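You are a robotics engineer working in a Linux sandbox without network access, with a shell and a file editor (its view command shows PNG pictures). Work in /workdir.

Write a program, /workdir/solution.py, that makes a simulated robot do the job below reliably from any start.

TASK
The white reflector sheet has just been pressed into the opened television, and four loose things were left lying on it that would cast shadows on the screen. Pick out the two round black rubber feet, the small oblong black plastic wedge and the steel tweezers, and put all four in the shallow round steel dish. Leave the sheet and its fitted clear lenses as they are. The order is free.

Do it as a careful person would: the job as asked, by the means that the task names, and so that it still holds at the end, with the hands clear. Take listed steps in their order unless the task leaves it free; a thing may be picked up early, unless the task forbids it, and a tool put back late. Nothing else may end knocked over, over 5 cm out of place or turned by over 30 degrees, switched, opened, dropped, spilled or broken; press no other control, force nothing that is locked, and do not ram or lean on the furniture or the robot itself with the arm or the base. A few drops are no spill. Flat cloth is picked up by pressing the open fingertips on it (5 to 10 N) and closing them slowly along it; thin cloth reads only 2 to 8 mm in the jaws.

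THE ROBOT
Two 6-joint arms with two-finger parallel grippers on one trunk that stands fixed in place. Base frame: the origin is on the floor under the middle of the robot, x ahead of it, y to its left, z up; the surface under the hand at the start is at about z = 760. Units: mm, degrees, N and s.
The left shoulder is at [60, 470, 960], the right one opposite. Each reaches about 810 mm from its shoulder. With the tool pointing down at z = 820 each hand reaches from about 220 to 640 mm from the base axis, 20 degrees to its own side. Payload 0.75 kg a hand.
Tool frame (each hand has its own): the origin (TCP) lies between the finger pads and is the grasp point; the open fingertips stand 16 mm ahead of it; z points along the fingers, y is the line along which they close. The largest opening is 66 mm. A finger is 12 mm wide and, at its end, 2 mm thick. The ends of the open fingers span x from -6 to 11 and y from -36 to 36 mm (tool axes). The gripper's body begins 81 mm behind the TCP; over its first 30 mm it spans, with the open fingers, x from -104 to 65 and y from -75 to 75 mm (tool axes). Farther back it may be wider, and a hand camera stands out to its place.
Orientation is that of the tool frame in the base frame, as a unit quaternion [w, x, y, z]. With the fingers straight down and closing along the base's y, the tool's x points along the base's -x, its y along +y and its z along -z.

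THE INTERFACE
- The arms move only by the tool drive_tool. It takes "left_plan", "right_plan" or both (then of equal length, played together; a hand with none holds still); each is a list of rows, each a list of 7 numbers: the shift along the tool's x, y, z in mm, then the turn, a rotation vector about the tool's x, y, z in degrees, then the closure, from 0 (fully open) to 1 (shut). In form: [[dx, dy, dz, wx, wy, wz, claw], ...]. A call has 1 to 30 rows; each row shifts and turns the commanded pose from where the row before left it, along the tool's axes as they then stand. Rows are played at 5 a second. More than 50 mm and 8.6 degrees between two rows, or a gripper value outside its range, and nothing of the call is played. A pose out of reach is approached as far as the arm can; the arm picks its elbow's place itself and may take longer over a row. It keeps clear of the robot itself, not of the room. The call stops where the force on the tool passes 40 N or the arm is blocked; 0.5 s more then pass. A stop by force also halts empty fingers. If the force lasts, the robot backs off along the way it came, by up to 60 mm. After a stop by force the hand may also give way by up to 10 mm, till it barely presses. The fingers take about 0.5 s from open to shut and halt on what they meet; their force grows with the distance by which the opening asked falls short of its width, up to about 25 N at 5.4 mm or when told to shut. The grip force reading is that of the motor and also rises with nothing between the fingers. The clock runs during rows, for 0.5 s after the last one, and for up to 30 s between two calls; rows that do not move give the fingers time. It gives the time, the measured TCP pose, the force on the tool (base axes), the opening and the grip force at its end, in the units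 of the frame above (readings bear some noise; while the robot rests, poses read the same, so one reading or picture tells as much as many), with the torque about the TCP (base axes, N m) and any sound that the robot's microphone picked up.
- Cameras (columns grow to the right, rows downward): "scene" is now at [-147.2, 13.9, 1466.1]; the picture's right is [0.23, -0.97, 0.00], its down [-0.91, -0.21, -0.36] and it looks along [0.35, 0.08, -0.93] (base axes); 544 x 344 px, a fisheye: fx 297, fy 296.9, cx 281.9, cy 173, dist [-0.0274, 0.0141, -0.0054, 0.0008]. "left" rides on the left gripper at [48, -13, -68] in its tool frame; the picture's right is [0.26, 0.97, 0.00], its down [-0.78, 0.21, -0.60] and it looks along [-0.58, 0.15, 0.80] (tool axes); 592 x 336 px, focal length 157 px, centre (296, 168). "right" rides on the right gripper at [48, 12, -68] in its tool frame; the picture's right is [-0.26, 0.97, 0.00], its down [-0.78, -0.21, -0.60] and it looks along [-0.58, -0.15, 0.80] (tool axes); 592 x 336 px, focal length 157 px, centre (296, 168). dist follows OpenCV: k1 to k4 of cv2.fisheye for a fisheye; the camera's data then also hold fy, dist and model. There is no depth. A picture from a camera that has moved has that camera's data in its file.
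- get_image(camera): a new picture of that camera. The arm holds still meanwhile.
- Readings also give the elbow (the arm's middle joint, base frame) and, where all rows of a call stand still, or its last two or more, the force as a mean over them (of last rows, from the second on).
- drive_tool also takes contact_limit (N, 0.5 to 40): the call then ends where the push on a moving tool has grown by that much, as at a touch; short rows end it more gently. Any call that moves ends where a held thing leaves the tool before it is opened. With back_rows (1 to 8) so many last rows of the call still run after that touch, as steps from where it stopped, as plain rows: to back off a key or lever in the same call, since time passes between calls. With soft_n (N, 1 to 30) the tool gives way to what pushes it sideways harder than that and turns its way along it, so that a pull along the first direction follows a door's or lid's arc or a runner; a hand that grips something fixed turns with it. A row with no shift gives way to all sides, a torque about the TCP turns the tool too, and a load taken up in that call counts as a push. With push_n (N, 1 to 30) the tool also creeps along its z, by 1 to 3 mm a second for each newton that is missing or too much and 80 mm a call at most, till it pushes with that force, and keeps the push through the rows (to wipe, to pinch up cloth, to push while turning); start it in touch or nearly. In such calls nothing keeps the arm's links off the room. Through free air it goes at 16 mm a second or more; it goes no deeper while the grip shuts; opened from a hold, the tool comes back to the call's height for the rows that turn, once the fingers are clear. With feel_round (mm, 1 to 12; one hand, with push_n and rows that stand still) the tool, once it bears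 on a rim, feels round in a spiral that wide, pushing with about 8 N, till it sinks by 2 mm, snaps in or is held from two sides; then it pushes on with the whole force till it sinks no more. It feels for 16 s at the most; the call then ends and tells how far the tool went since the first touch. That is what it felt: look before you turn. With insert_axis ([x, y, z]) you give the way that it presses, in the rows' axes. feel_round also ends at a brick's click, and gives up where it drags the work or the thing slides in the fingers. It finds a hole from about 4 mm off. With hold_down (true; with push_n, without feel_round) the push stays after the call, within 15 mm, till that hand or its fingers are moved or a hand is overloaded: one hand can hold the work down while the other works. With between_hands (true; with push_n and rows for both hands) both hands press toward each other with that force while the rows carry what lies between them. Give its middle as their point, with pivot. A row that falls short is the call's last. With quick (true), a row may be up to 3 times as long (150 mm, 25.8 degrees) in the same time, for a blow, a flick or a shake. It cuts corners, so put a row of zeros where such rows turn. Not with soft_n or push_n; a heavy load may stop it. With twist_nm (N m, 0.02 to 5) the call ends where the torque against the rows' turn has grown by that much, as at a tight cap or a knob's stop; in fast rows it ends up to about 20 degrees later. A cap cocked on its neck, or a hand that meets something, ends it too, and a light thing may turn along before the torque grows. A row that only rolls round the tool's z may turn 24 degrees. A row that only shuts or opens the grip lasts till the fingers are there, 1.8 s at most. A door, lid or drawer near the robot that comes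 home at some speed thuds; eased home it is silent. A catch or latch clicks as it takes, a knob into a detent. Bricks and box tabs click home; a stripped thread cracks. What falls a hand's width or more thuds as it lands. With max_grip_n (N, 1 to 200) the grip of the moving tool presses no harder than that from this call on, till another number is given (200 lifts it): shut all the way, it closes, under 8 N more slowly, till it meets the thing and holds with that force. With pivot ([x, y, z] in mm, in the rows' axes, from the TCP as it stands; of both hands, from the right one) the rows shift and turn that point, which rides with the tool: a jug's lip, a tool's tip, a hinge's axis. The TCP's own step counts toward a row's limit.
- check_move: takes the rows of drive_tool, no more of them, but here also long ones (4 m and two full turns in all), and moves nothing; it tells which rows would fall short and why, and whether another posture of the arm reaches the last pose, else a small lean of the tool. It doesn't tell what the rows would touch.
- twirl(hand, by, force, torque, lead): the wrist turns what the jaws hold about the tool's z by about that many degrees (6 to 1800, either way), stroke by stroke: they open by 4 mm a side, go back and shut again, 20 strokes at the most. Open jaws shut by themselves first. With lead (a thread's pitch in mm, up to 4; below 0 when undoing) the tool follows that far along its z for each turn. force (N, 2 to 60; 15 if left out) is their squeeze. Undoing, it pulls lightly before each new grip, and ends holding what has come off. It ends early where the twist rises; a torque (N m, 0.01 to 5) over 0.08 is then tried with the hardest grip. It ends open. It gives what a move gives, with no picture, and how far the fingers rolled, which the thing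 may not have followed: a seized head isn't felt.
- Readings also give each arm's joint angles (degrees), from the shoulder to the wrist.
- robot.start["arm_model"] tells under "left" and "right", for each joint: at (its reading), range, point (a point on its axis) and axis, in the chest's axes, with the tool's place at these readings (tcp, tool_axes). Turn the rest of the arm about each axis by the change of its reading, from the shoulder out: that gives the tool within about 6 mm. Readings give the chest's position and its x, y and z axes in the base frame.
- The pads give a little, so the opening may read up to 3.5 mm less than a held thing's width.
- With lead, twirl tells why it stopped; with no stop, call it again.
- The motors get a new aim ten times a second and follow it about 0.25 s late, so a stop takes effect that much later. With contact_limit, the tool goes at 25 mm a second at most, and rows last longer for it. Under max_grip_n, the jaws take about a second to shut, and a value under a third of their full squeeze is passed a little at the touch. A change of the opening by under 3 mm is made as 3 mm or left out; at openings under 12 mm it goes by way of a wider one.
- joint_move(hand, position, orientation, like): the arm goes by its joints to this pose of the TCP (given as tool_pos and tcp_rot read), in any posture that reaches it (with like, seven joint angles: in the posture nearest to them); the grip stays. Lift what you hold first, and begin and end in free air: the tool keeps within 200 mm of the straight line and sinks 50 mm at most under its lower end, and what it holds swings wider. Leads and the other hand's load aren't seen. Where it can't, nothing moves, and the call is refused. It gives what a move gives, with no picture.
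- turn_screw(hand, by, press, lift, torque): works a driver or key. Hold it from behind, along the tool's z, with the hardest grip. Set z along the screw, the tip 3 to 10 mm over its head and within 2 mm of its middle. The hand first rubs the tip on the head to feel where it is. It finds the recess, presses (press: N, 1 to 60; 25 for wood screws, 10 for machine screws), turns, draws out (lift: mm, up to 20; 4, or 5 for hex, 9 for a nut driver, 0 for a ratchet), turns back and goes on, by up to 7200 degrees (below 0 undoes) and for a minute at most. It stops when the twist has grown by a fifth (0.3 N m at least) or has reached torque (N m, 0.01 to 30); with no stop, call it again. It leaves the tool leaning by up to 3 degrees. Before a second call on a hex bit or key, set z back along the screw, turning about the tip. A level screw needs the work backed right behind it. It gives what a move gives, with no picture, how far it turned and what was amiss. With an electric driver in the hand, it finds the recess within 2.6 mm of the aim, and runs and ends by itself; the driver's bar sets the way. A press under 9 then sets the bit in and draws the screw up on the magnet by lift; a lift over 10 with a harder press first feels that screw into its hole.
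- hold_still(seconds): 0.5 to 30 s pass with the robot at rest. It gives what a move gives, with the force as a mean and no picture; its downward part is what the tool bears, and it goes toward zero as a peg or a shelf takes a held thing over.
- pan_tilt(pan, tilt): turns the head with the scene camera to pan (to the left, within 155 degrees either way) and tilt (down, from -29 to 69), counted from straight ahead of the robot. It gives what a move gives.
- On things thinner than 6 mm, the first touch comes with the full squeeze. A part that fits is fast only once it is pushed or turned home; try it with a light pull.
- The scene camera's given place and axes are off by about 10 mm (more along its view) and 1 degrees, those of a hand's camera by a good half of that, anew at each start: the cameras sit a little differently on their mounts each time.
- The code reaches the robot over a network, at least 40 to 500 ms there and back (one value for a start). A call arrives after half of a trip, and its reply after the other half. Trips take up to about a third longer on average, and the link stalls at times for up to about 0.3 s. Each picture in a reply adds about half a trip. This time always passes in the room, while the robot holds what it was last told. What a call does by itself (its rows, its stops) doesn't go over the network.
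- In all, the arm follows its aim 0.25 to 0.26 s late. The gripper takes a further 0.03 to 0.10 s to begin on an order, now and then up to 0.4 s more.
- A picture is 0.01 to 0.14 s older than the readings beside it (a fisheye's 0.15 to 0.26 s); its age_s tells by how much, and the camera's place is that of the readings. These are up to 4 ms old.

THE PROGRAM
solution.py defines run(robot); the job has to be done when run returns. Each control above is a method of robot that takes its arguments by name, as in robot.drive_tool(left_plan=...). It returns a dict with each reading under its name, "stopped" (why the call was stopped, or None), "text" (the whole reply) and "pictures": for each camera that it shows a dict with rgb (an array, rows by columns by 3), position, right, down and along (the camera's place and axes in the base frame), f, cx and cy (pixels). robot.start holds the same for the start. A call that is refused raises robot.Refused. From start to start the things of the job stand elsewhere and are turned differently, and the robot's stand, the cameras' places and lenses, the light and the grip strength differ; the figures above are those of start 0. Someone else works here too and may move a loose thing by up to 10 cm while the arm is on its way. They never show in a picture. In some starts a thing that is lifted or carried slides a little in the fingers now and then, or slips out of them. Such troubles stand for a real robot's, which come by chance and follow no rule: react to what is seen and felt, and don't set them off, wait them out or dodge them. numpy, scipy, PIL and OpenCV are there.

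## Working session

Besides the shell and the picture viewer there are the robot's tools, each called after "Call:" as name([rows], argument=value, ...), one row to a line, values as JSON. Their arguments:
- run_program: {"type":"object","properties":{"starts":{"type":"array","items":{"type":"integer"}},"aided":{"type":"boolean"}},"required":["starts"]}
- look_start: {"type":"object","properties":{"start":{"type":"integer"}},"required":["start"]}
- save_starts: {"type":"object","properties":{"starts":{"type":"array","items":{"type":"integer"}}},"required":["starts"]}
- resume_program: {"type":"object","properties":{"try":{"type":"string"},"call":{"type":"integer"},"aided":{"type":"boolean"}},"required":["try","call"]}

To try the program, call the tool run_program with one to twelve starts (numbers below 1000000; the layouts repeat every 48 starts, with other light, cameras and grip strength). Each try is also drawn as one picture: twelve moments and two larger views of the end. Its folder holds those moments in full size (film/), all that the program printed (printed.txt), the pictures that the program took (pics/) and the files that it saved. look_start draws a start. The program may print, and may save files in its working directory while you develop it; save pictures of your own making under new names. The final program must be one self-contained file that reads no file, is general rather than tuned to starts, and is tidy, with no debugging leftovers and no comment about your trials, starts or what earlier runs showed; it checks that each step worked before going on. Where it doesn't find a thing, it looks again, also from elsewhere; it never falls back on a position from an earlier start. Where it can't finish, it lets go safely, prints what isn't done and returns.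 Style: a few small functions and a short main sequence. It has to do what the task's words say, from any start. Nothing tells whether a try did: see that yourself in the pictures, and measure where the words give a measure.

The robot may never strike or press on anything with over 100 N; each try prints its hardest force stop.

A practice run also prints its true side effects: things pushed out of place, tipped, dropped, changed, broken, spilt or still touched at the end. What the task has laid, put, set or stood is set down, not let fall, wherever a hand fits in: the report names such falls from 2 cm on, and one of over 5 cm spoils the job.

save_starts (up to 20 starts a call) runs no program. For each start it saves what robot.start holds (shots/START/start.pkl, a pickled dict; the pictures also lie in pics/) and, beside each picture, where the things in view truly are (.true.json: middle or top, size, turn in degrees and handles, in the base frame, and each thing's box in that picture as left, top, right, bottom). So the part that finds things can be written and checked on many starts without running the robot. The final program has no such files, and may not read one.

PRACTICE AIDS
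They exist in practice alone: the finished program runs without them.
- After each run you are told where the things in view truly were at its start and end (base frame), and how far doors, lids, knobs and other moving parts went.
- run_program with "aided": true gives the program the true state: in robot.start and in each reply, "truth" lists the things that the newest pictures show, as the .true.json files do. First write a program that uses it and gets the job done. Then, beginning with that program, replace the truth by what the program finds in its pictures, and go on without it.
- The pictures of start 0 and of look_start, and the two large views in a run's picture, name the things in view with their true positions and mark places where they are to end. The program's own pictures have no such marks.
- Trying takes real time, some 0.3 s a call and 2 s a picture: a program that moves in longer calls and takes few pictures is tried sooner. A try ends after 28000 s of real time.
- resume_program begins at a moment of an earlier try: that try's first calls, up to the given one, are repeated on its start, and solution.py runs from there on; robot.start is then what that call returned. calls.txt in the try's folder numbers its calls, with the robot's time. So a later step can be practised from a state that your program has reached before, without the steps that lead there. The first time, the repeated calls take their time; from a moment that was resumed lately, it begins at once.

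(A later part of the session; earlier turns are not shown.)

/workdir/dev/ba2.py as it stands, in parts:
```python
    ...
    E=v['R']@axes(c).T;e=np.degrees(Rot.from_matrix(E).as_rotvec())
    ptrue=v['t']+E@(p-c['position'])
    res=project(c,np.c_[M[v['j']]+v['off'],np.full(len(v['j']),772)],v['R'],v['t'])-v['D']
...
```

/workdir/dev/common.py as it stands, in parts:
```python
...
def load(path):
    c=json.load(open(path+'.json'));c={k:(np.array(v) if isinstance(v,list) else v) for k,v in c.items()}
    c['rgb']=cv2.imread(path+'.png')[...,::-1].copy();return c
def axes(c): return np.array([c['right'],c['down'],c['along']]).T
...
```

View /workdir/dev/m.png

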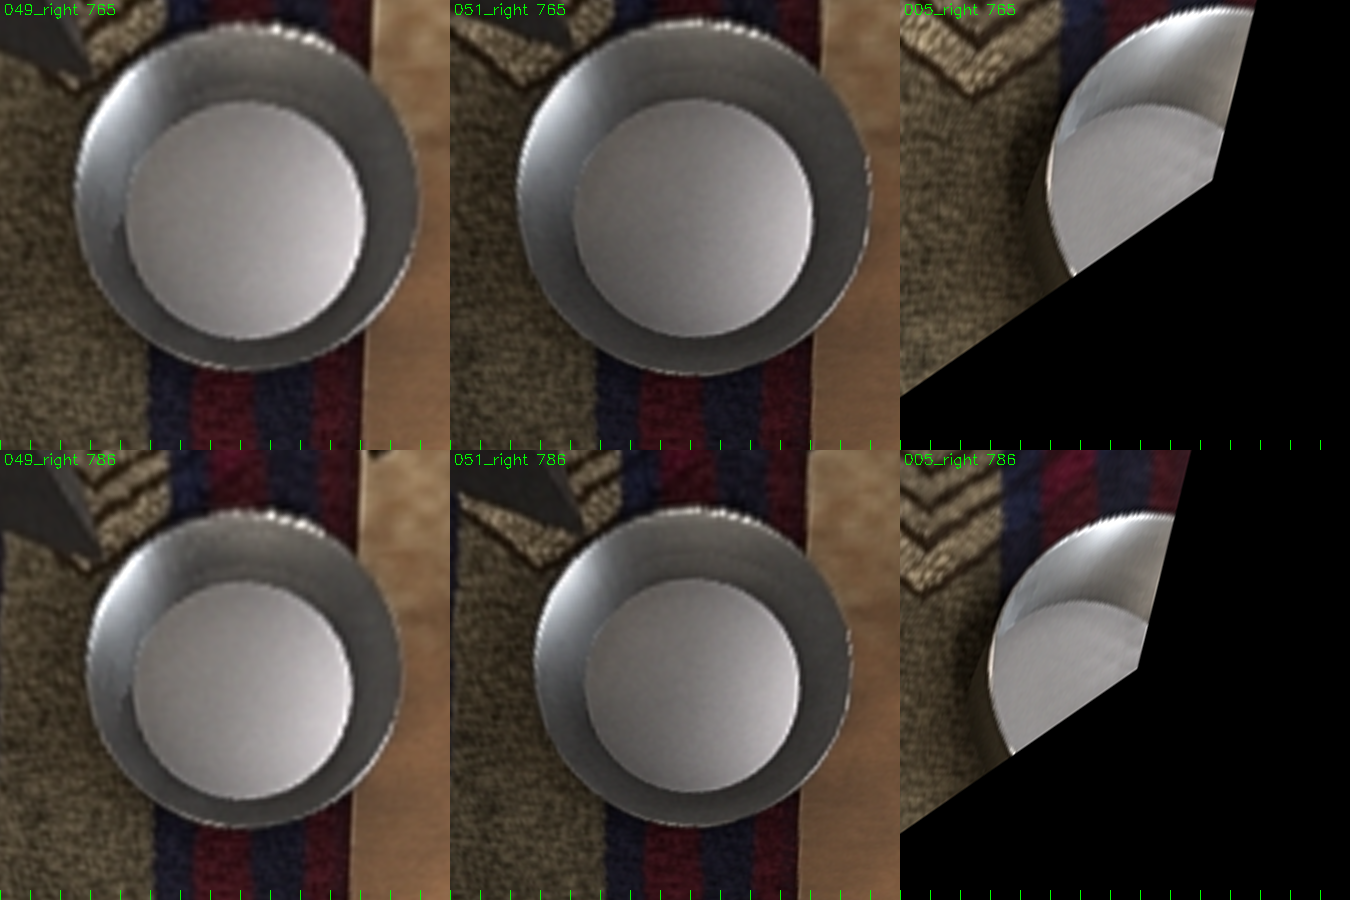

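```bash
cd /workdir && cat > dev/p1.py <<'E'
"""Clear the four loose things off the television's reflector sheet into the steel dish.

The head camera finds the things and the dish; each hand then homes in with its own camera
and feels for the surface. What lies too far from the right hand, which alone reaches the
dish, is first moved over on the sheet by the left hand. Units: mm, degrees, N.
"""
from collections import namedtuple
from itertools import combinations, product

import cv2
import numpy as np
from scipy import ndimage
from scipy.optimize import least_squares
from scipy.spatial.transform import Rotation

TABLE_Z = 761                       # nominal heights; each hand measures its own
SHEET_Z = TABLE_Z + 11              # flat middle of the sheet
SHEET_RIM = 37                      # height of its edge over its middle
DISH_FLOOR, DISH_RIM = (38.5, 3), (51, 24)  # radius and height over the table
HALF_HEIGHT = 3.5                   # of the things
GRIP = np.array([1, 0, 12.5])       # where a thing's middle sits in the fingers (tool axes)
FULL_OPENING = 66

Thing = namedtuple("Thing", "kind xy heading")


# ---------------------------------------------------------------- geometry

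def unit(heading):
    return np.array([np.cos(np.radians(heading)), np.sin(np.radians(heading))])


def heading_of(vector):
    return np.degrees(np.arctan2(vector[1], vector[0]))


def distance(a, b):
    return np.linalg.norm(np.subtract(a, b), axis=-1)


def turned(degrees):
    return Rotation.from_rotvec(degrees, degrees=True).as_matrix()


def tool_axes(heading, lean):
    """Fingers down, closing across `heading`, their tips leaning toward it by `lean`."""
    return turned([0, 0, heading]) @ turned([0, -lean, 0]) @ np.diag([-1.0, 1, -1])


class View:
    """A picture together with the place and axes of its camera."""

    def __init__(self, picture, position=None, axes=None):
        self.picture = picture
        self.position = picture["position"] if position is None else position
        self.axes = np.c_[picture["right"], picture["down"], picture["along"]] if axes is None else axes
        self.focus = np.array([picture["f"], picture.get("fy", picture["f"])])
        self.middle = np.array([picture["cx"], picture["cy"]])

    def pixels(self, points):
        local = (points - self.position) @ self.axes
        flat = local[..., :2] / np.maximum(local[..., 2:], 1e-3)
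        if self.picture.get("model") == "fisheye":
            radius = np.linalg.norm(flat, axis=-1, keepdims=True) + 1e-9
            angle = np.arctan(radius)
            flat *= angle / radius * np.polyval([*self.picture["dist"][::-1], 1], angle ** 2)
        return flat * self.focus + self.middle

    def on_plane(self, pixels, z):
        """Where the rays of a hand camera's pixels meet the level z."""
        rays = np.c_[(pixels - self.middle) / self.focus, np.ones(len(pixels))] @ self.axes.T
        return self.position[:2] + rays[:, :2] * (z - self.position[2]) / rays[:, 2:]

    def from_above(self, centre, half, z, step=1):
        """The picture laid onto the level z (rows along x), and the xy of each of its pixels."""
        x, y = (np.arange(c - h, c + h + 0.5, step) for c, h in zip(centre, np.broadcast_to(half, 2)))
        grid = np.stack(np.meshgrid(x, y, [z], indexing="ij"), -1)[:, :, 0]
        source = (self.pixels(grid) - 0.5).astype(np.float32)
        image = cv2.remap(self.picture["rgb"], source, None, cv2.INTER_LINEAR)
        return image.astype(np.float32), grid[..., :2]


# ---------------------------------------------------------------- seeing

def disc(diameter):
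    return cv2.getStructuringElement(cv2.MORPH_ELLIPSE, (diameter, diameter))


def contrast_to_sheet(image):
    """0 on the white sheet, toward 1 on what is darker or (as steel is) bluer than it."""
    logs = np.log(cv2.GaussianBlur(image, (0, 0), 0.8) + 4)
    warm = logs[..., :2].mean(-1)
    shade = warm - 1.5 * np.clip(logs[..., 2] - warm, -0.2, 0.2)
    white = np.percentile(warm, 90)
    contrast = 1 - np.exp(-cv2.morphologyEx(shade, cv2.MORPH_BLACKHAT, disc(37)))
    return np.where(cv2.morphologyEx(warm, cv2.MORPH_CLOSE, disc(37)) > white - 0.7, contrast, 1)


def classify(points, peak):
    """The thing that a blob of points is, by its size and darkness, or None."""
    centre = points.mean(0)
    variances, directions = np.linalg.eigh(np.cov(points.T))
    (across, along), axis = np.sqrt(np.abs(variances)), directions[:, 1]
    if 25 < along < 42 and across < 6.5:
        reach = (points - centre) @ axis
        middle = (reach.max() + reach.min()) / 2
        return Thing("tweezers", centre + axis * middle, heading_of(axis * np.sign(middle)))
    if peak > 0.6 and 4 < across and along < min(8.5, 1.6 * across):
        return Thing("foot", centre, None)
    if peak > 0.55 and 2.2 < across < 6 and 7.5 < along < 13:
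        return Thing("wedge", centre, heading_of(axis))


def blobs(contrast, grid):
    """The things that stand out in a contrast map; each is cut out at half its own contrast."""
    labels, _ = ndimage.label(contrast > 0.2)
    found = []
    for index, box in enumerate(ndimage.find_objects(labels), 1):
        patch = np.where(labels[box] == index, contrast[box], 0)
        if 100 < np.count_nonzero(patch) < 6000:
            peak = np.percentile(patch[patch > 0], 80)
            parts, count = ndimage.label(patch > np.clip(0.5 * peak, 0.2, 0.4))
            found += [classify(grid[box][parts == k], peak) for k in range(1, count + 1) if (parts == k).sum() > 100]
    return [thing for thing in found if thing]


def things_on_sheet(view, centre, half, z):
    image, grid = view.from_above(centre, half, z + HALF_HEIGHT)
    return blobs(contrast_to_sheet(image), grid)


def circle_votes(image, radius):
    """For each pixel, how much of a circle of that radius round it lies on edges (0 to 1)."""
    logs = np.log(cv2.GaussianBlur(image, (0, 0), 1) + 15)
    slope = np.gradient(logs, axis=0) + 1j * np.gradient(logs, axis=1)
    edges = (slope ** 2).sum(-1)
    edges /= np.abs(edges) + 0.03 ** 2
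    rows, columns = np.mgrid[-int(radius) - 3:int(radius) + 4, -int(radius) - 3:int(radius) + 4]
    ring = np.exp(-(np.hypot(rows, columns) - radius) ** 2 / 2)
    ring = ring / ring.sum() * np.exp(2j * np.arctan2(columns, rows))
    return cv2.filter2D(edges.real, -1, ring.real) + cv2.filter2D(edges.imag, -1, ring.imag)


def find_dish(view, centre, half, table_z, step=1):
    """The dish's middle and the table's height under it, by the circles of its floor and rim."""
    best = (0, None, None)
    for z in table_z + np.arange(-9, 10, 3) * step ** 2:
        votes = 0
        for radius, height in (DISH_FLOOR, DISH_RIM):
            image, grid = view.from_above(centre, half, z + height, step)
            votes = votes + circle_votes(image, radius / step) / 2
        peak = np.unravel_index(votes.argmax(), votes.shape)
        best = max(best, (votes[peak], grid[peak], z), key=lambda entry: entry[0])
    return best


def fingertip_corners(pictures):
    """The top corners of the two open fingers: what stays dark in all pictures."""
    left, top, zoom = 190, 105, 4
    grey = np.max([p["rgb"][top:top + 100, left:left + 210].mean(-1) for p in pictures], axis=0)
    grey = cv2.resize(grey, None, fx=zoom, fy=zoom, interpolation=cv2.INTER_CUBIC)
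    labels, _ = ndimage.label(grey < np.percentile(grey, [5, 70]).mean())
    corners = []
    for side, inward in zip(np.array_split(labels[-40:], 2, axis=1), (0.4, -0.4)):
        rows, columns = np.nonzero(labels == np.bincount(side[side > 0], minlength=1).argmax())
        tip = np.argmax(inward * columns - rows)
        corners.append([left + (columns[tip] + 0.5) / zoom, top + (rows[tip] + 0.5) / zoom])
    return np.array(corners)


def printed_dots(picture):
    """The pixels of the small dark dots that stand alone on the sheet."""
    grey = picture["rgb"].mean(-1).astype(np.float32)
    paper = cv2.morphologyEx(cv2.GaussianBlur(grey, (0, 0), 0.7), cv2.MORPH_CLOSE, np.ones((13, 13)))
    dark = np.where(paper > 0.55 * np.percentile(grey, 90), 1 - grey / np.maximum(paper, 1), 1)
    labels, _ = ndimage.label(ndimage.binary_dilation(dark > 0.17, iterations=2))
    weight = np.clip(dark - 0.05, 0, 1)
    small = [k for k, box in enumerate(ndimage.find_objects(labels), 1)
             if max(labels[box].shape) < 15 and dark[box].max() > 0.25]
    return np.reshape(ndimage.center_of_mass(weight, labels, small), (-1, 2))[:, ::-1] + 0.5


def fit_tilt(views, pivots):
    """How the hand truly stands turned from its readings, and the sheet's height.

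    Both are chosen so that the dots seen from several places fall onto the same spots.
    Returns them with the number of dot pairs that agree.
    """
    dots = [printed_dots(view.picture) for view in views]

    def spots(x):
        result = []
        for view, pivot, pixels, play in zip(views, pivots, dots, x[4:].reshape(-1, 6)):
            turn = turned(x[:3] + 0.3 * play[:3])
            moved = View(view.picture, pivot + turn @ (view.position - pivot) + 0.7 * play[3:], turn @ view.axes)
            result.append(moved.on_plane(pixels, SHEET_Z + x[3]))
        return result

    def pairs(x, within):
        xy = spots(x)
        return [(a, i, b, j) for a, b in combinations(range(len(views)), 2)
                for i, j in np.argwhere(distance(xy[a][:, None], xy[b]) < within)]

    def misfit(x, matched):
        xy = spots(x)
        gaps = [(xy[a][i] - xy[b][j]) * 400 / (120 + distance(xy[a][i], pivots[a][:2])) for a, i, b, j in matched]
        return np.r_[np.ravel(gaps), x[:3] / [6, 6, 3], x[3] / 8, x[4:]]

    guesses = [np.r_[a, b, 0, z, np.zeros(6 * len(views))]
               for a, b, z in product(range(-10, 11, 2), range(-10, 11, 2), (-8, 0, 8))]
    x = max(guesses, key=lambda guess: len(pairs(guess, 3.5)))
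    for within in (5, 3, 1.5):
        x = least_squares(misfit, x, loss="soft_l1", args=(pairs(x, within),)).x
    return x[:3], SHEET_Z + x[3], len(pairs(x, 1))
E
cat > dev/t_cal.py <<'E'
import sys,time;sys.path.insert(0,'dev');from p1 import *
import pickle
np.set_printoptions(precision=1,suppress=True,linewidth=200)
def pose(r,h):
    q=r[h+'_tcp_rot']; return np.array(r[h+'_tool_pos'],float),Rotation.from_quat([*q[1:],q[0]]).as_matrix()
for s in (0,1,7,14):
    L=pickle.load(open(f'runs/004_start{s}/log.pkl','rb'))
    for h,o in (('right',0),('left',57)):
        for idx in ([4,8,10,20],[6,8,10,20,22],[4,8,20]):
            pics=[L[i+o][3]['pictures'][h] for i in idx];P=[pose(L[i+o-1][3],h) for i in idx]
            C=fingertip_corners(pics)
            v=View(pics[0]);A=P[0][1].T@v.axes;e0=P[0][1].T@(v.position-P[0][0])
            T=np.array([[6,-33.5,16],[6,33.5,16]])
            sol=least_squares(lambda e:(View(pics[0],e,A).pixels(T)-C).ravel(),e0)
            t=time.time()
            r=fit_tilt([View(p,q+R@sol.x,R@A) for p,(q,R) in zip(pics,P)],[q for q,R in P])
            print(s,h,C.ravel(),sol.x,'%.2f'%abs(sol.fun).max(),'|',r[0],'%.1f'%r[1],r[2],'%.1fs'%(time.time()-t))
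        zs=[L[i][3][h+'_tool_pos'][2] for i in range(24+o,44+o,2)];q,R=pose(L[40+o][3],h);print('   contact sheet z',min((q+turned(r[0])@R@[x,y,16])[2] for x in(-6,6) for y in (-17,17)))
print('scene')
for s in range(24):
    st=pickle.load(open(f'shots/{s}/start.pkl','rb'));v=View(st['pictures']['scene'])
    t=time.time();T=things_on_sheet(v,(460,100),(260,260),SHEET_Z);d=find_dish(v,(450,-280),(260,260),TABLE_Z,2)
    import json;tr=[t['centre'] for t in json.load(open(f'shots/{s}/pics/000_scene.true.json'))['things'] if 'dish' in t['name']]
    print(s,[(t.kind,*t.xy.round().tolist(),t.heading and round(t.heading)) for t in T],'%.2f'%d[0],d[1]-tr[0][:2],d[2],'%.1f'%(time.time()-t))
E
python3 dev/t_cal.py
```

```text
0 right [234.6 164.4 342.4 139.4] [ 51.4  18.5 -64.6] 0.16 | [-0.2 -0.7  1. ] 770.8 35 0.4s
0 right [234.4 164.1 343.1 139.1] [ 50.8  18.1 -64.1] 0.13 | [-0.2 -0.7  1.2] 770.1 55 0.7s
0 right [234.6 164.4 342.4 139.4] [ 51.4  18.5 -64.6] 0.16 | [-0.1 -0.3  0.8] 770.3 18 0.2s
   contact sheet z 769.666847313705
0 left [237.1 120.6 358.9 151.6] [ 40.5 -12.2 -60.6] 0.49 | [ 7.2 -6.5 -4.1] 773.3 25 0.5s
0 left [236.9 120.6 358.9 151.6] [ 40.4 -12.2 -60.5] 0.47 | [ 6.7 -6.2 -3.5] 773.0 38 0.6s
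0 left [237.1 120.6 358.9 151.6] [ 40.5 -12.2 -60.6] 0.49 | [ 7.8 -6.8 -1.9] 771.0 13 0.2s
   contact sheet z 772.5578772393579
1 right [246.9 159.9 343.1 136.4] [ 56.   15.7 -76.3] 0.54 | [-2.1 -0.4  1.1] 770.5 20 0.3s
1 right [246.9 159.9 343.1 136.4] [ 55.9  15.6 -76.4] 0.52 | [-1.8 -0.4  1. ] 770.8 27 0.5s
1 right [246.9 159.9 343.1 136.4] [ 56.   15.7 -76.3] 0.54 | [-2.2 -0.5  0.9] 770.9 9 0.2s
   contact sheet z 772.6431807783842
1 left [399.9 105.1 341.4 152.1] [ 1310587.9 -2797778.8 -4768038.1] 29.25 | [0. 0. 0.] 772.0 0 0.2s
1 left [399.9 105.1 341.4 152.1] [ 1278038.1 -2748231.  -4690377.6] 29.25 | [0. 0. 0.] 772.0 0 0.3s
1 left [399.9 105.1 341.4 152.1] [ 1310587.9 -2797778.8 -4768038.1] 29.25 | [0. 0. 0.] 772.0 0 0.2s
   contact sheet z 773.2961692882245
7 right [237.6 147.1 349.6 118.9] [ 42.3  12.8 -68.4] 0.27 | [1.2 0.4 0.4] 771.5 33 0.4s
7 right [237.6 147.1 349.6 118.9] [ 42.3  12.9 -68.4] 0.28 | [1.1 0.2 0.5] 771.1 42 0.6s
7 right [237.4 147.1 349.6 118.9] [ 42.2  12.9 -68.2] 0.23 | [1.4 0.5 0.9] 770.7 18 0.2s
   contact sheet z 770.2012191042643
7 left [241.4 113.4 356.4 142.1] [ 39.  -12.3 -68. ] 0.27 | [-0.8  0.1  2.4] 773.4 37 0.4s
7 left [241.4 113.4 356.4 142.1] [ 38.9 -12.5 -68. ] 0.28 | [-0.8 -0.1  2.5] 773.0 48 0.6s
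7 left [241.4 113.4 356.4 142.1] [ 39.  -12.3 -68. ] 0.27 | [-0.6  0.2  1.8] 773.1 16 0.2s
   contact sheet z 771.2939069273534
14 right [245.6 158.4 349.4 133.1] [ 51.9  12.8 -70.7] 0.51 | [-2.6 -2.7  1.2] 773.7 40 0.4s
14 right [245.6 158.4 349.4 133.1] [ 51.8  12.9 -70.8] 0.59 | [-2.4 -2.6  1.2] 773.6 59 0.6s
14 right [245.6 158.4 348.9 133.4] [ 52.1  13.  -71.1] 0.45 | [-2.6 -2.9  0.9] 773.9 21 0.2s
   contact sheet z 773.821389382262
14 left [245.1 131.6 353.4 157.6] [ 48.7 -15.  -67.2] 0.17 | [ 5.8 -1.4  2.8] 771.8 63 0.4s
14 left [245.1 131.6 353.4 157.6] [ 48.8 -15.  -67.1] 0.17 | [ 5.7 -1.1  3. ] 772.2 91 1.0s
14 left [245.1 131.6 353.4 157.6] [ 48.7 -15.  -67.2] 0.17 | [ 5.9 -1.4  2.8] 772.3 33 0.3s
   contact sheet z 772.805117060469
scene
0 [('tweezers', 413.0, 143.0, -4), ('wedge', 419.0, 4.0, 95), ('foot', 427.0, 51.0, None), ('foot', 426.0, 92.0, None)] 0.68 [-26.   6.] 761 0.4
1 [('tweezers', 418.0, 100.0, -3), ('wedge', 425.0, -41.0, 99), ('foot', 433.0, 49.0, None), ('foot', 433.0, 9.0, None)] 0.75 [-5. 10.] 749 0.4
2 [('tweezers', 440.0, 90.0, -4), ('wedge', 445.0, -51.0, 96), ('foot', 454.0, 38.0, None), ('foot', 455.0, -2.0, None)] 0.89 [-20.  11.] 785 0.4
3 [('tweezers', 422.0, 93.0, -3), ('wedge', 438.0, -47.0, 99), ('foot', 443.0, 41.0, None), ('foot', 446.0, 1.0, None)] 0.79 [-9.  7.] 773 0.4
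4 [('tweezers', 424.0, 135.0, -4), ('wedge', 434.0, -4.0, 97), ('foot', 441.0, 45.0, None), ('foot', 440.0, 84.0, None)] 0.83 [-16.   1.] 773 0.4
5 [('tweezers', 444.0, 78.0, -4), ('wedge', 449.0, -60.0, 97), ('foot', 457.0, 28.0, None), ('foot', 457.0, -11.0, None)] 0.71 [ 6. -6.] 761 0.4
6 [('tweezers', 435.0, 141.0, -4), ('wedge', 441.0, 1.0, 97), ('foot', 450.0, 50.0, None), ('foot', 449.0, 90.0, None)] 0.84 [-2.  3.] 761 0.4
7 [('tweezers', 383.0, 198.0, -4), ('wedge', 387.0, 57.0, 96), ('foot', 397.0, 106.0, None), ('foot', 397.0, 146.0, None)] 0.88 [-8.  8.] 761 0.4
8 [('tweezers', 442.0, 207.0, -2), ('wedge', 454.0, 65.0, 100), ('foot', 461.0, 155.0, None), ('foot', 462.0, 116.0, None)] 0.68 [-4. 19.] 785 0.4
9 [('tweezers', 504.0, 127.0, -3), ('wedge', 514.0, -16.0, 97), ('foot', 520.0, 74.0, None), ('foot', 522.0, 33.0, None)] 0.46 [ 16. -18.] 773 0.4
10 [('tweezers', 430.0, 119.0, -5), ('wedge', 435.0, -21.0, 98), ('foot', 443.0, 68.0, None), ('foot', 444.0, 28.0, None)] 0.83 [ -9. -18.] 761 0.4
11 [('tweezers', 465.0, 190.0, -3), ('wedge', 475.0, 46.0, 101), ('foot', 481.0, 137.0, None), ('foot', 482.0, 96.0, None)] 0.61 [ 5. -6.] 797 0.3
12 [('tweezers', 412.0, 104.0, -4), ('wedge', 417.0, -38.0, 94), ('foot', 427.0, 12.0, None), ('foot', 426.0, 52.0, None)] 0.82 [-52.  21.] 797 0.4
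13 [('tweezers', 442.0, 128.0, -4), ('wedge', 456.0, -13.0, 94), ('foot', 462.0, 76.0, None), ('foot', 464.0, 36.0, None)] 0.84 [-3. -6.] 785 0.4
14 [('tweezers', 468.0, 205.0, -3), ('wedge', 472.0, 62.0, 97), ('foot', 480.0, 153.0, None), ('foot', 481.0, 112.0, None)] 0.64 [-39.  11.] 785 0.4
15 [('tweezers', 439.0, 81.0, -3), ('wedge', 450.0, -60.0, 100), ('foot', 456.0, 29.0, None), ('foot', 458.0, -11.0, None)] 0.69 [ 13. -11.] 761 0.4
16 [('tweezers', 466.0, 132.0, -4), ('wedge', 474.0, -6.0, 101), ('foot', 480.0, 81.0, None), ('foot', 482.0, 43.0, None)] 0.85 [-14.  -3.] 761 0.4
17 [('tweezers', 507.0, 106.0, -3), ('wedge', 514.0, -38.0, 98), ('foot', 521.0, 53.0, None), ('foot', 522.0, 12.0, None)] 0.69 [-7. 24.] 797 0.4
18 [('tweezers', 439.0, 135.0, -4), ('wedge', 445.0, -8.0, 96), ('foot', 453.0, 82.0, None), ('foot', 455.0, 41.0, None)] 0.78 [-17.  -4.] 785 0.4
19 [('tweezers', 457.0, 187.0, -3), ('wedge', 465.0, 47.0, 96), ('foot', 471.0, 136.0, None), ('foot', 473.0, 96.0, None)] 0.75 [-41.   1.] 785 0.4
20 [('tweezers', 500.0, 195.0, -3), ('wedge', 506.0, 56.0, 97), ('foot', 515.0, 104.0, None), ('foot', 515.0, 144.0, None)] 0.63 [-8. 11.] 785 0.4
21 [('tweezers', 442.0, 142.0, -4), ('wedge', 447.0, -7.0, 99), ('foot', 456.0, 88.0, None), ('foot', 457.0, 46.0, None)] 0.81 [23. -6.] 797 0.4
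22 [('tweezers', 399.0, 199.0, -3), ('wedge', 404.0, 55.0, 98), ('foot', 412.0, 146.0, None), ('foot', 413.0, 105.0, None)] 0.87 [-6.  6.] 785 0.4
23 [('tweezers', 422.0, 123.0, -4), ('wedge', 427.0, -17.0, 98), ('foot', 435.0, 71.0, None), ('foot', 436.0, 32.0, None)] 0.83 [-25. -13.] 773 0.3
```

```bash
cd /workdir; ls; ls dev runs; cat dev/p1.py
```

```text
dev
pics
runs
shots
solution.py
start0
dev:
V.pkl
V2.pkl
ba.py
ba2.py
cams.py
common.py
explore_base.py
j.py
kin.py
layouts.py
m.png
montage.py
p1.py
right_0.png
right_1.png
scene_0.png
scene_1.png
t.py
t_cal.py
z.png

runs:
003_start0
004_start0
004_start1
004_start14
004_start7
"""Clear the four loose things off the television's reflector sheet into the steel dish.

The head camera finds the things and the dish; each hand then homes in with its own camera
and feels for the surface. What lies too far from the right hand, which alone reaches the
dish, is first moved over on the sheet by the left hand. Units: mm, degrees, N.
"""
from collections import namedtuple
from itertools import combinations, product

import cv2
import numpy as np
from scipy import ndimage
from scipy.optimize import least_squares
from scipy.spatial.transform import Rotation

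TABLE_Z = 761                       # nominal heights; each hand measures its own
SHEET_Z = TABLE_Z + 11              # flat middle of the sheet
SHEET_RIM = 37                      # height of its edge over its middle
DISH_FLOOR, DISH_RIM = (38.5, 3), (51, 24)  # radius and height over the table
HALF_HEIGHT = 3.5                   # of the things
GRIP = np.array([1, 0, 12.5])       # where a thing's middle sits in the fingers (tool axes)
FULL_OPENING = 66

Thing = namedtuple("Thing", "kind xy heading")


# ---------------------------------------------------------------- geometry

def unit(heading):
    return np.array([np.cos(np.radians(heading)), np.sin(np.radians(heading))])


def heading_of(vector):
    return np.degrees(np.arctan2(vector[1], vector[0]))


def distance(a, b):
    return np.linalg.norm(np.subtract(a, b), axis=-1)


def turned(degrees):
    return Rotation.from_rotvec(degrees, degrees=True).as_matrix()


def tool_axes(heading, lean):
    """Fingers down, closing across `heading`, their tips leaning toward it by `lean`."""
    return turned([0, 0, heading]) @ turned([0, -lean, 0]) @ np.diag([-1.0, 1, -1])


class View:
    """A picture together with the place and axes of its camera."""

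    def __init__(self, picture, position=None, axes=None):
        self.picture = picture
        self.position = picture["position"] if position is None else position
        self.axes = np.c_[picture["right"], picture["down"], picture["along"]] if axes is None else axes
        self.focus = np.array([picture["f"], picture.get("fy", picture["f"])])
        self.middle = np.array([picture["cx"], picture["cy"]])

    def pixels(self, points):
        local = (points - self.position) @ self.axes
        flat = local[..., :2] / np.maximum(local[..., 2:], 1e-3)
        if self.picture.get("model") == "fisheye":
            radius = np.linalg.norm(flat, axis=-1, keepdims=True) + 1e-9
            angle = np.arctan(radius)
            flat *= angle / radius * np.polyval([*self.picture["dist"][::-1], 1], angle ** 2)
        return flat * self.focus + self.middle

    def on_plane(self, pixels, z):
        """Where the rays of a hand camera's pixels meet the level z."""
        rays = np.c_[(pixels - self.middle) / self.focus, np.ones(len(pixels))] @ self.axes.T
        return self.position[:2] + rays[:, :2] * (z - self.position[2]) / rays[:, 2:]

    def from_above(self, centre, half, z, step=1):
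        """The picture laid onto the level z (rows along x), and the xy of each of its pixels."""
        x, y = (np.arange(c - h, c + h + 0.5, step) for c, h in zip(centre, np.broadcast_to(half, 2)))
        grid = np.stack(np.meshgrid(x, y, [z], indexing="ij"), -1)[:, :, 0]
        source = (self.pixels(grid) - 0.5).astype(np.float32)
        image = cv2.remap(self.picture["rgb"], source, None, cv2.INTER_LINEAR)
        return image.astype(np.float32), grid[..., :2]


# ---------------------------------------------------------------- seeing

def disc(diameter):
    return cv2.getStructuringElement(cv2.MORPH_ELLIPSE, (diameter, diameter))


def contrast_to_sheet(image):
    """0 on the white sheet, toward 1 on what is darker or (as steel is) bluer than it."""
    logs = np.log(cv2.GaussianBlur(image, (0, 0), 0.8) + 4)
    warm = logs[..., :2].mean(-1)
    shade = warm - 1.5 * np.clip(logs[..., 2] - warm, -0.2, 0.2)
    white = np.percentile(warm, 90)
    contrast = 1 - np.exp(-cv2.morphologyEx(shade, cv2.MORPH_BLACKHAT, disc(37)))
    return np.where(cv2.morphologyEx(warm, cv2.MORPH_CLOSE, disc(37)) > white - 0.7, contrast, 1)


def classify(points, peak):
    """The thing that a blob of points is, by its size and darkness, or None."""
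    centre = points.mean(0)
    variances, directions = np.linalg.eigh(np.cov(points.T))
    (across, along), axis = np.sqrt(np.abs(variances)), directions[:, 1]
    if 25 < along < 42 and across < 6.5:
        reach = (points - centre) @ axis
        middle = (reach.max() + reach.min()) / 2
        return Thing("tweezers", centre + axis * middle, heading_of(axis * np.sign(middle)))
    if peak > 0.6 and 4 < across and along < min(8.5, 1.6 * across):
        return Thing("foot", centre, None)
    if peak > 0.55 and 2.2 < across < 6 and 7.5 < along < 13:
        return Thing("wedge", centre, heading_of(axis))


def blobs(contrast, grid):
    """The things that stand out in a contrast map; each is cut out at half its own contrast."""
    labels, _ = ndimage.label(contrast > 0.2)
    found = []
    for index, box in enumerate(ndimage.find_objects(labels), 1):
        patch = np.where(labels[box] == index, contrast[box], 0)
        if 100 < np.count_nonzero(patch) < 6000:
            peak = np.percentile(patch[patch > 0], 80)
            parts, count = ndimage.label(patch > np.clip(0.5 * peak, 0.2, 0.4))
            found += [classify(grid[box][parts == k], peak) for k in range(1, count + 1) if (parts == k).sum() > 100]
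    return [thing for thing in found if thing]


def things_on_sheet(view, centre, half, z):
    image, grid = view.from_above(centre, half, z + HALF_HEIGHT)
    return blobs(contrast_to_sheet(image), grid)


def circle_votes(image, radius):
    """For each pixel, how much of a circle of that radius round it lies on edges (0 to 1)."""
    logs = np.log(cv2.GaussianBlur(image, (0, 0), 1) + 15)
    slope = np.gradient(logs, axis=0) + 1j * np.gradient(logs, axis=1)
    edges = (slope ** 2).sum(-1)
    edges /= np.abs(edges) + 0.03 ** 2
    rows, columns = np.mgrid[-int(radius) - 3:int(radius) + 4, -int(radius) - 3:int(radius) + 4]
    ring = np.exp(-(np.hypot(rows, columns) - radius) ** 2 / 2)
    ring = ring / ring.sum() * np.exp(2j * np.arctan2(columns, rows))
    return cv2.filter2D(edges.real, -1, ring.real) + cv2.filter2D(edges.imag, -1, ring.imag)


def find_dish(view, centre, half, table_z, step=1):
    """The dish's middle and the table's height under it, by the circles of its floor and rim."""
    best = (0, None, None)
    for z in table_z + np.arange(-9, 10, 3) * step ** 2:
        votes = 0
        for radius, height in (DISH_FLOOR, DISH_RIM):
            image, grid = view.from_above(centre, half, z + height, step)
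            votes = votes + circle_votes(image, radius / step) / 2
        peak = np.unravel_index(votes.argmax(), votes.shape)
        best = max(best, (votes[peak], grid[peak], z), key=lambda entry: entry[0])
    return best


def fingertip_corners(pictures):
    """The top corners of the two open fingers: what stays dark in all pictures."""
    left, top, zoom = 190, 105, 4
    grey = np.max([p["rgb"][top:top + 100, left:left + 210].mean(-1) for p in pictures], axis=0)
    grey = cv2.resize(grey, None, fx=zoom, fy=zoom, interpolation=cv2.INTER_CUBIC)
    labels, _ = ndimage.label(grey < np.percentile(grey, [5, 70]).mean())
    corners = []
    for side, inward in zip(np.array_split(labels[-40:], 2, axis=1), (0.4, -0.4)):
        rows, columns = np.nonzero(labels == np.bincount(side[side > 0], minlength=1).argmax())
        tip = np.argmax(inward * columns - rows)
        corners.append([left + (columns[tip] + 0.5) / zoom, top + (rows[tip] + 0.5) / zoom])
    return np.array(corners)


def printed_dots(picture):
    """The pixels of the small dark dots that stand alone on the sheet."""
    grey = picture["rgb"].mean(-1).astype(np.float32)
    paper = cv2.morphologyEx(cv2.GaussianBlur(grey, (0, 0), 0.7), cv2.MORPH_CLOSE, np.ones((13, 13)))
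    dark = np.where(paper > 0.55 * np.percentile(grey, 90), 1 - grey / np.maximum(paper, 1), 1)
    labels, _ = ndimage.label(ndimage.binary_dilation(dark > 0.17, iterations=2))
    weight = np.clip(dark - 0.05, 0, 1)
    small = [k for k, box in enumerate(ndimage.find_objects(labels), 1)
             if max(labels[box].shape) < 15 and dark[box].max() > 0.25]
    return np.reshape(ndimage.center_of_mass(weight, labels, small), (-1, 2))[:, ::-1] + 0.5


def fit_tilt(views, pivots):
    """How the hand truly stands turned from its readings, and the sheet's height.

    Both are chosen so that the dots seen from several places fall onto the same spots.
    Returns them with the number of dot pairs that agree.
    """
    dots = [printed_dots(view.picture) for view in views]

    def spots(x):
        result = []
        for view, pivot, pixels, play in zip(views, pivots, dots, x[4:].reshape(-1, 6)):
            turn = turned(x[:3] + 0.3 * play[:3])
            moved = View(view.picture, pivot + turn @ (view.position - pivot) + 0.7 * play[3:], turn @ view.axes)
            result.append(moved.on_plane(pixels, SHEET_Z + x[3]))
        return result

    def pairs(x, within):
        xy = spots(x)
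        return [(a, i, b, j) for a, b in combinations(range(len(views)), 2)
                for i, j in np.argwhere(distance(xy[a][:, None], xy[b]) < within)]

    def misfit(x, matched):
        xy = spots(x)
        gaps = [(xy[a][i] - xy[b][j]) * 400 / (120 + distance(xy[a][i], pivots[a][:2])) for a, i, b, j in matched]
        return np.r_[np.ravel(gaps), x[:3] / [6, 6, 3], x[3] / 8, x[4:]]

    guesses = [np.r_[a, b, 0, z, np.zeros(6 * len(views))]
               for a, b, z in product(range(-10, 11, 2), range(-10, 11, 2), (-8, 0, 8))]
    x = max(guesses, key=lambda guess: len(pairs(guess, 3.5)))
    for within in (5, 3, 1.5):
        x = least_squares(misfit, x, loss="soft_l1", args=(pairs(x, within),)).x
    return x[:3], SHEET_Z + x[3], len(pairs(x, 1))
```

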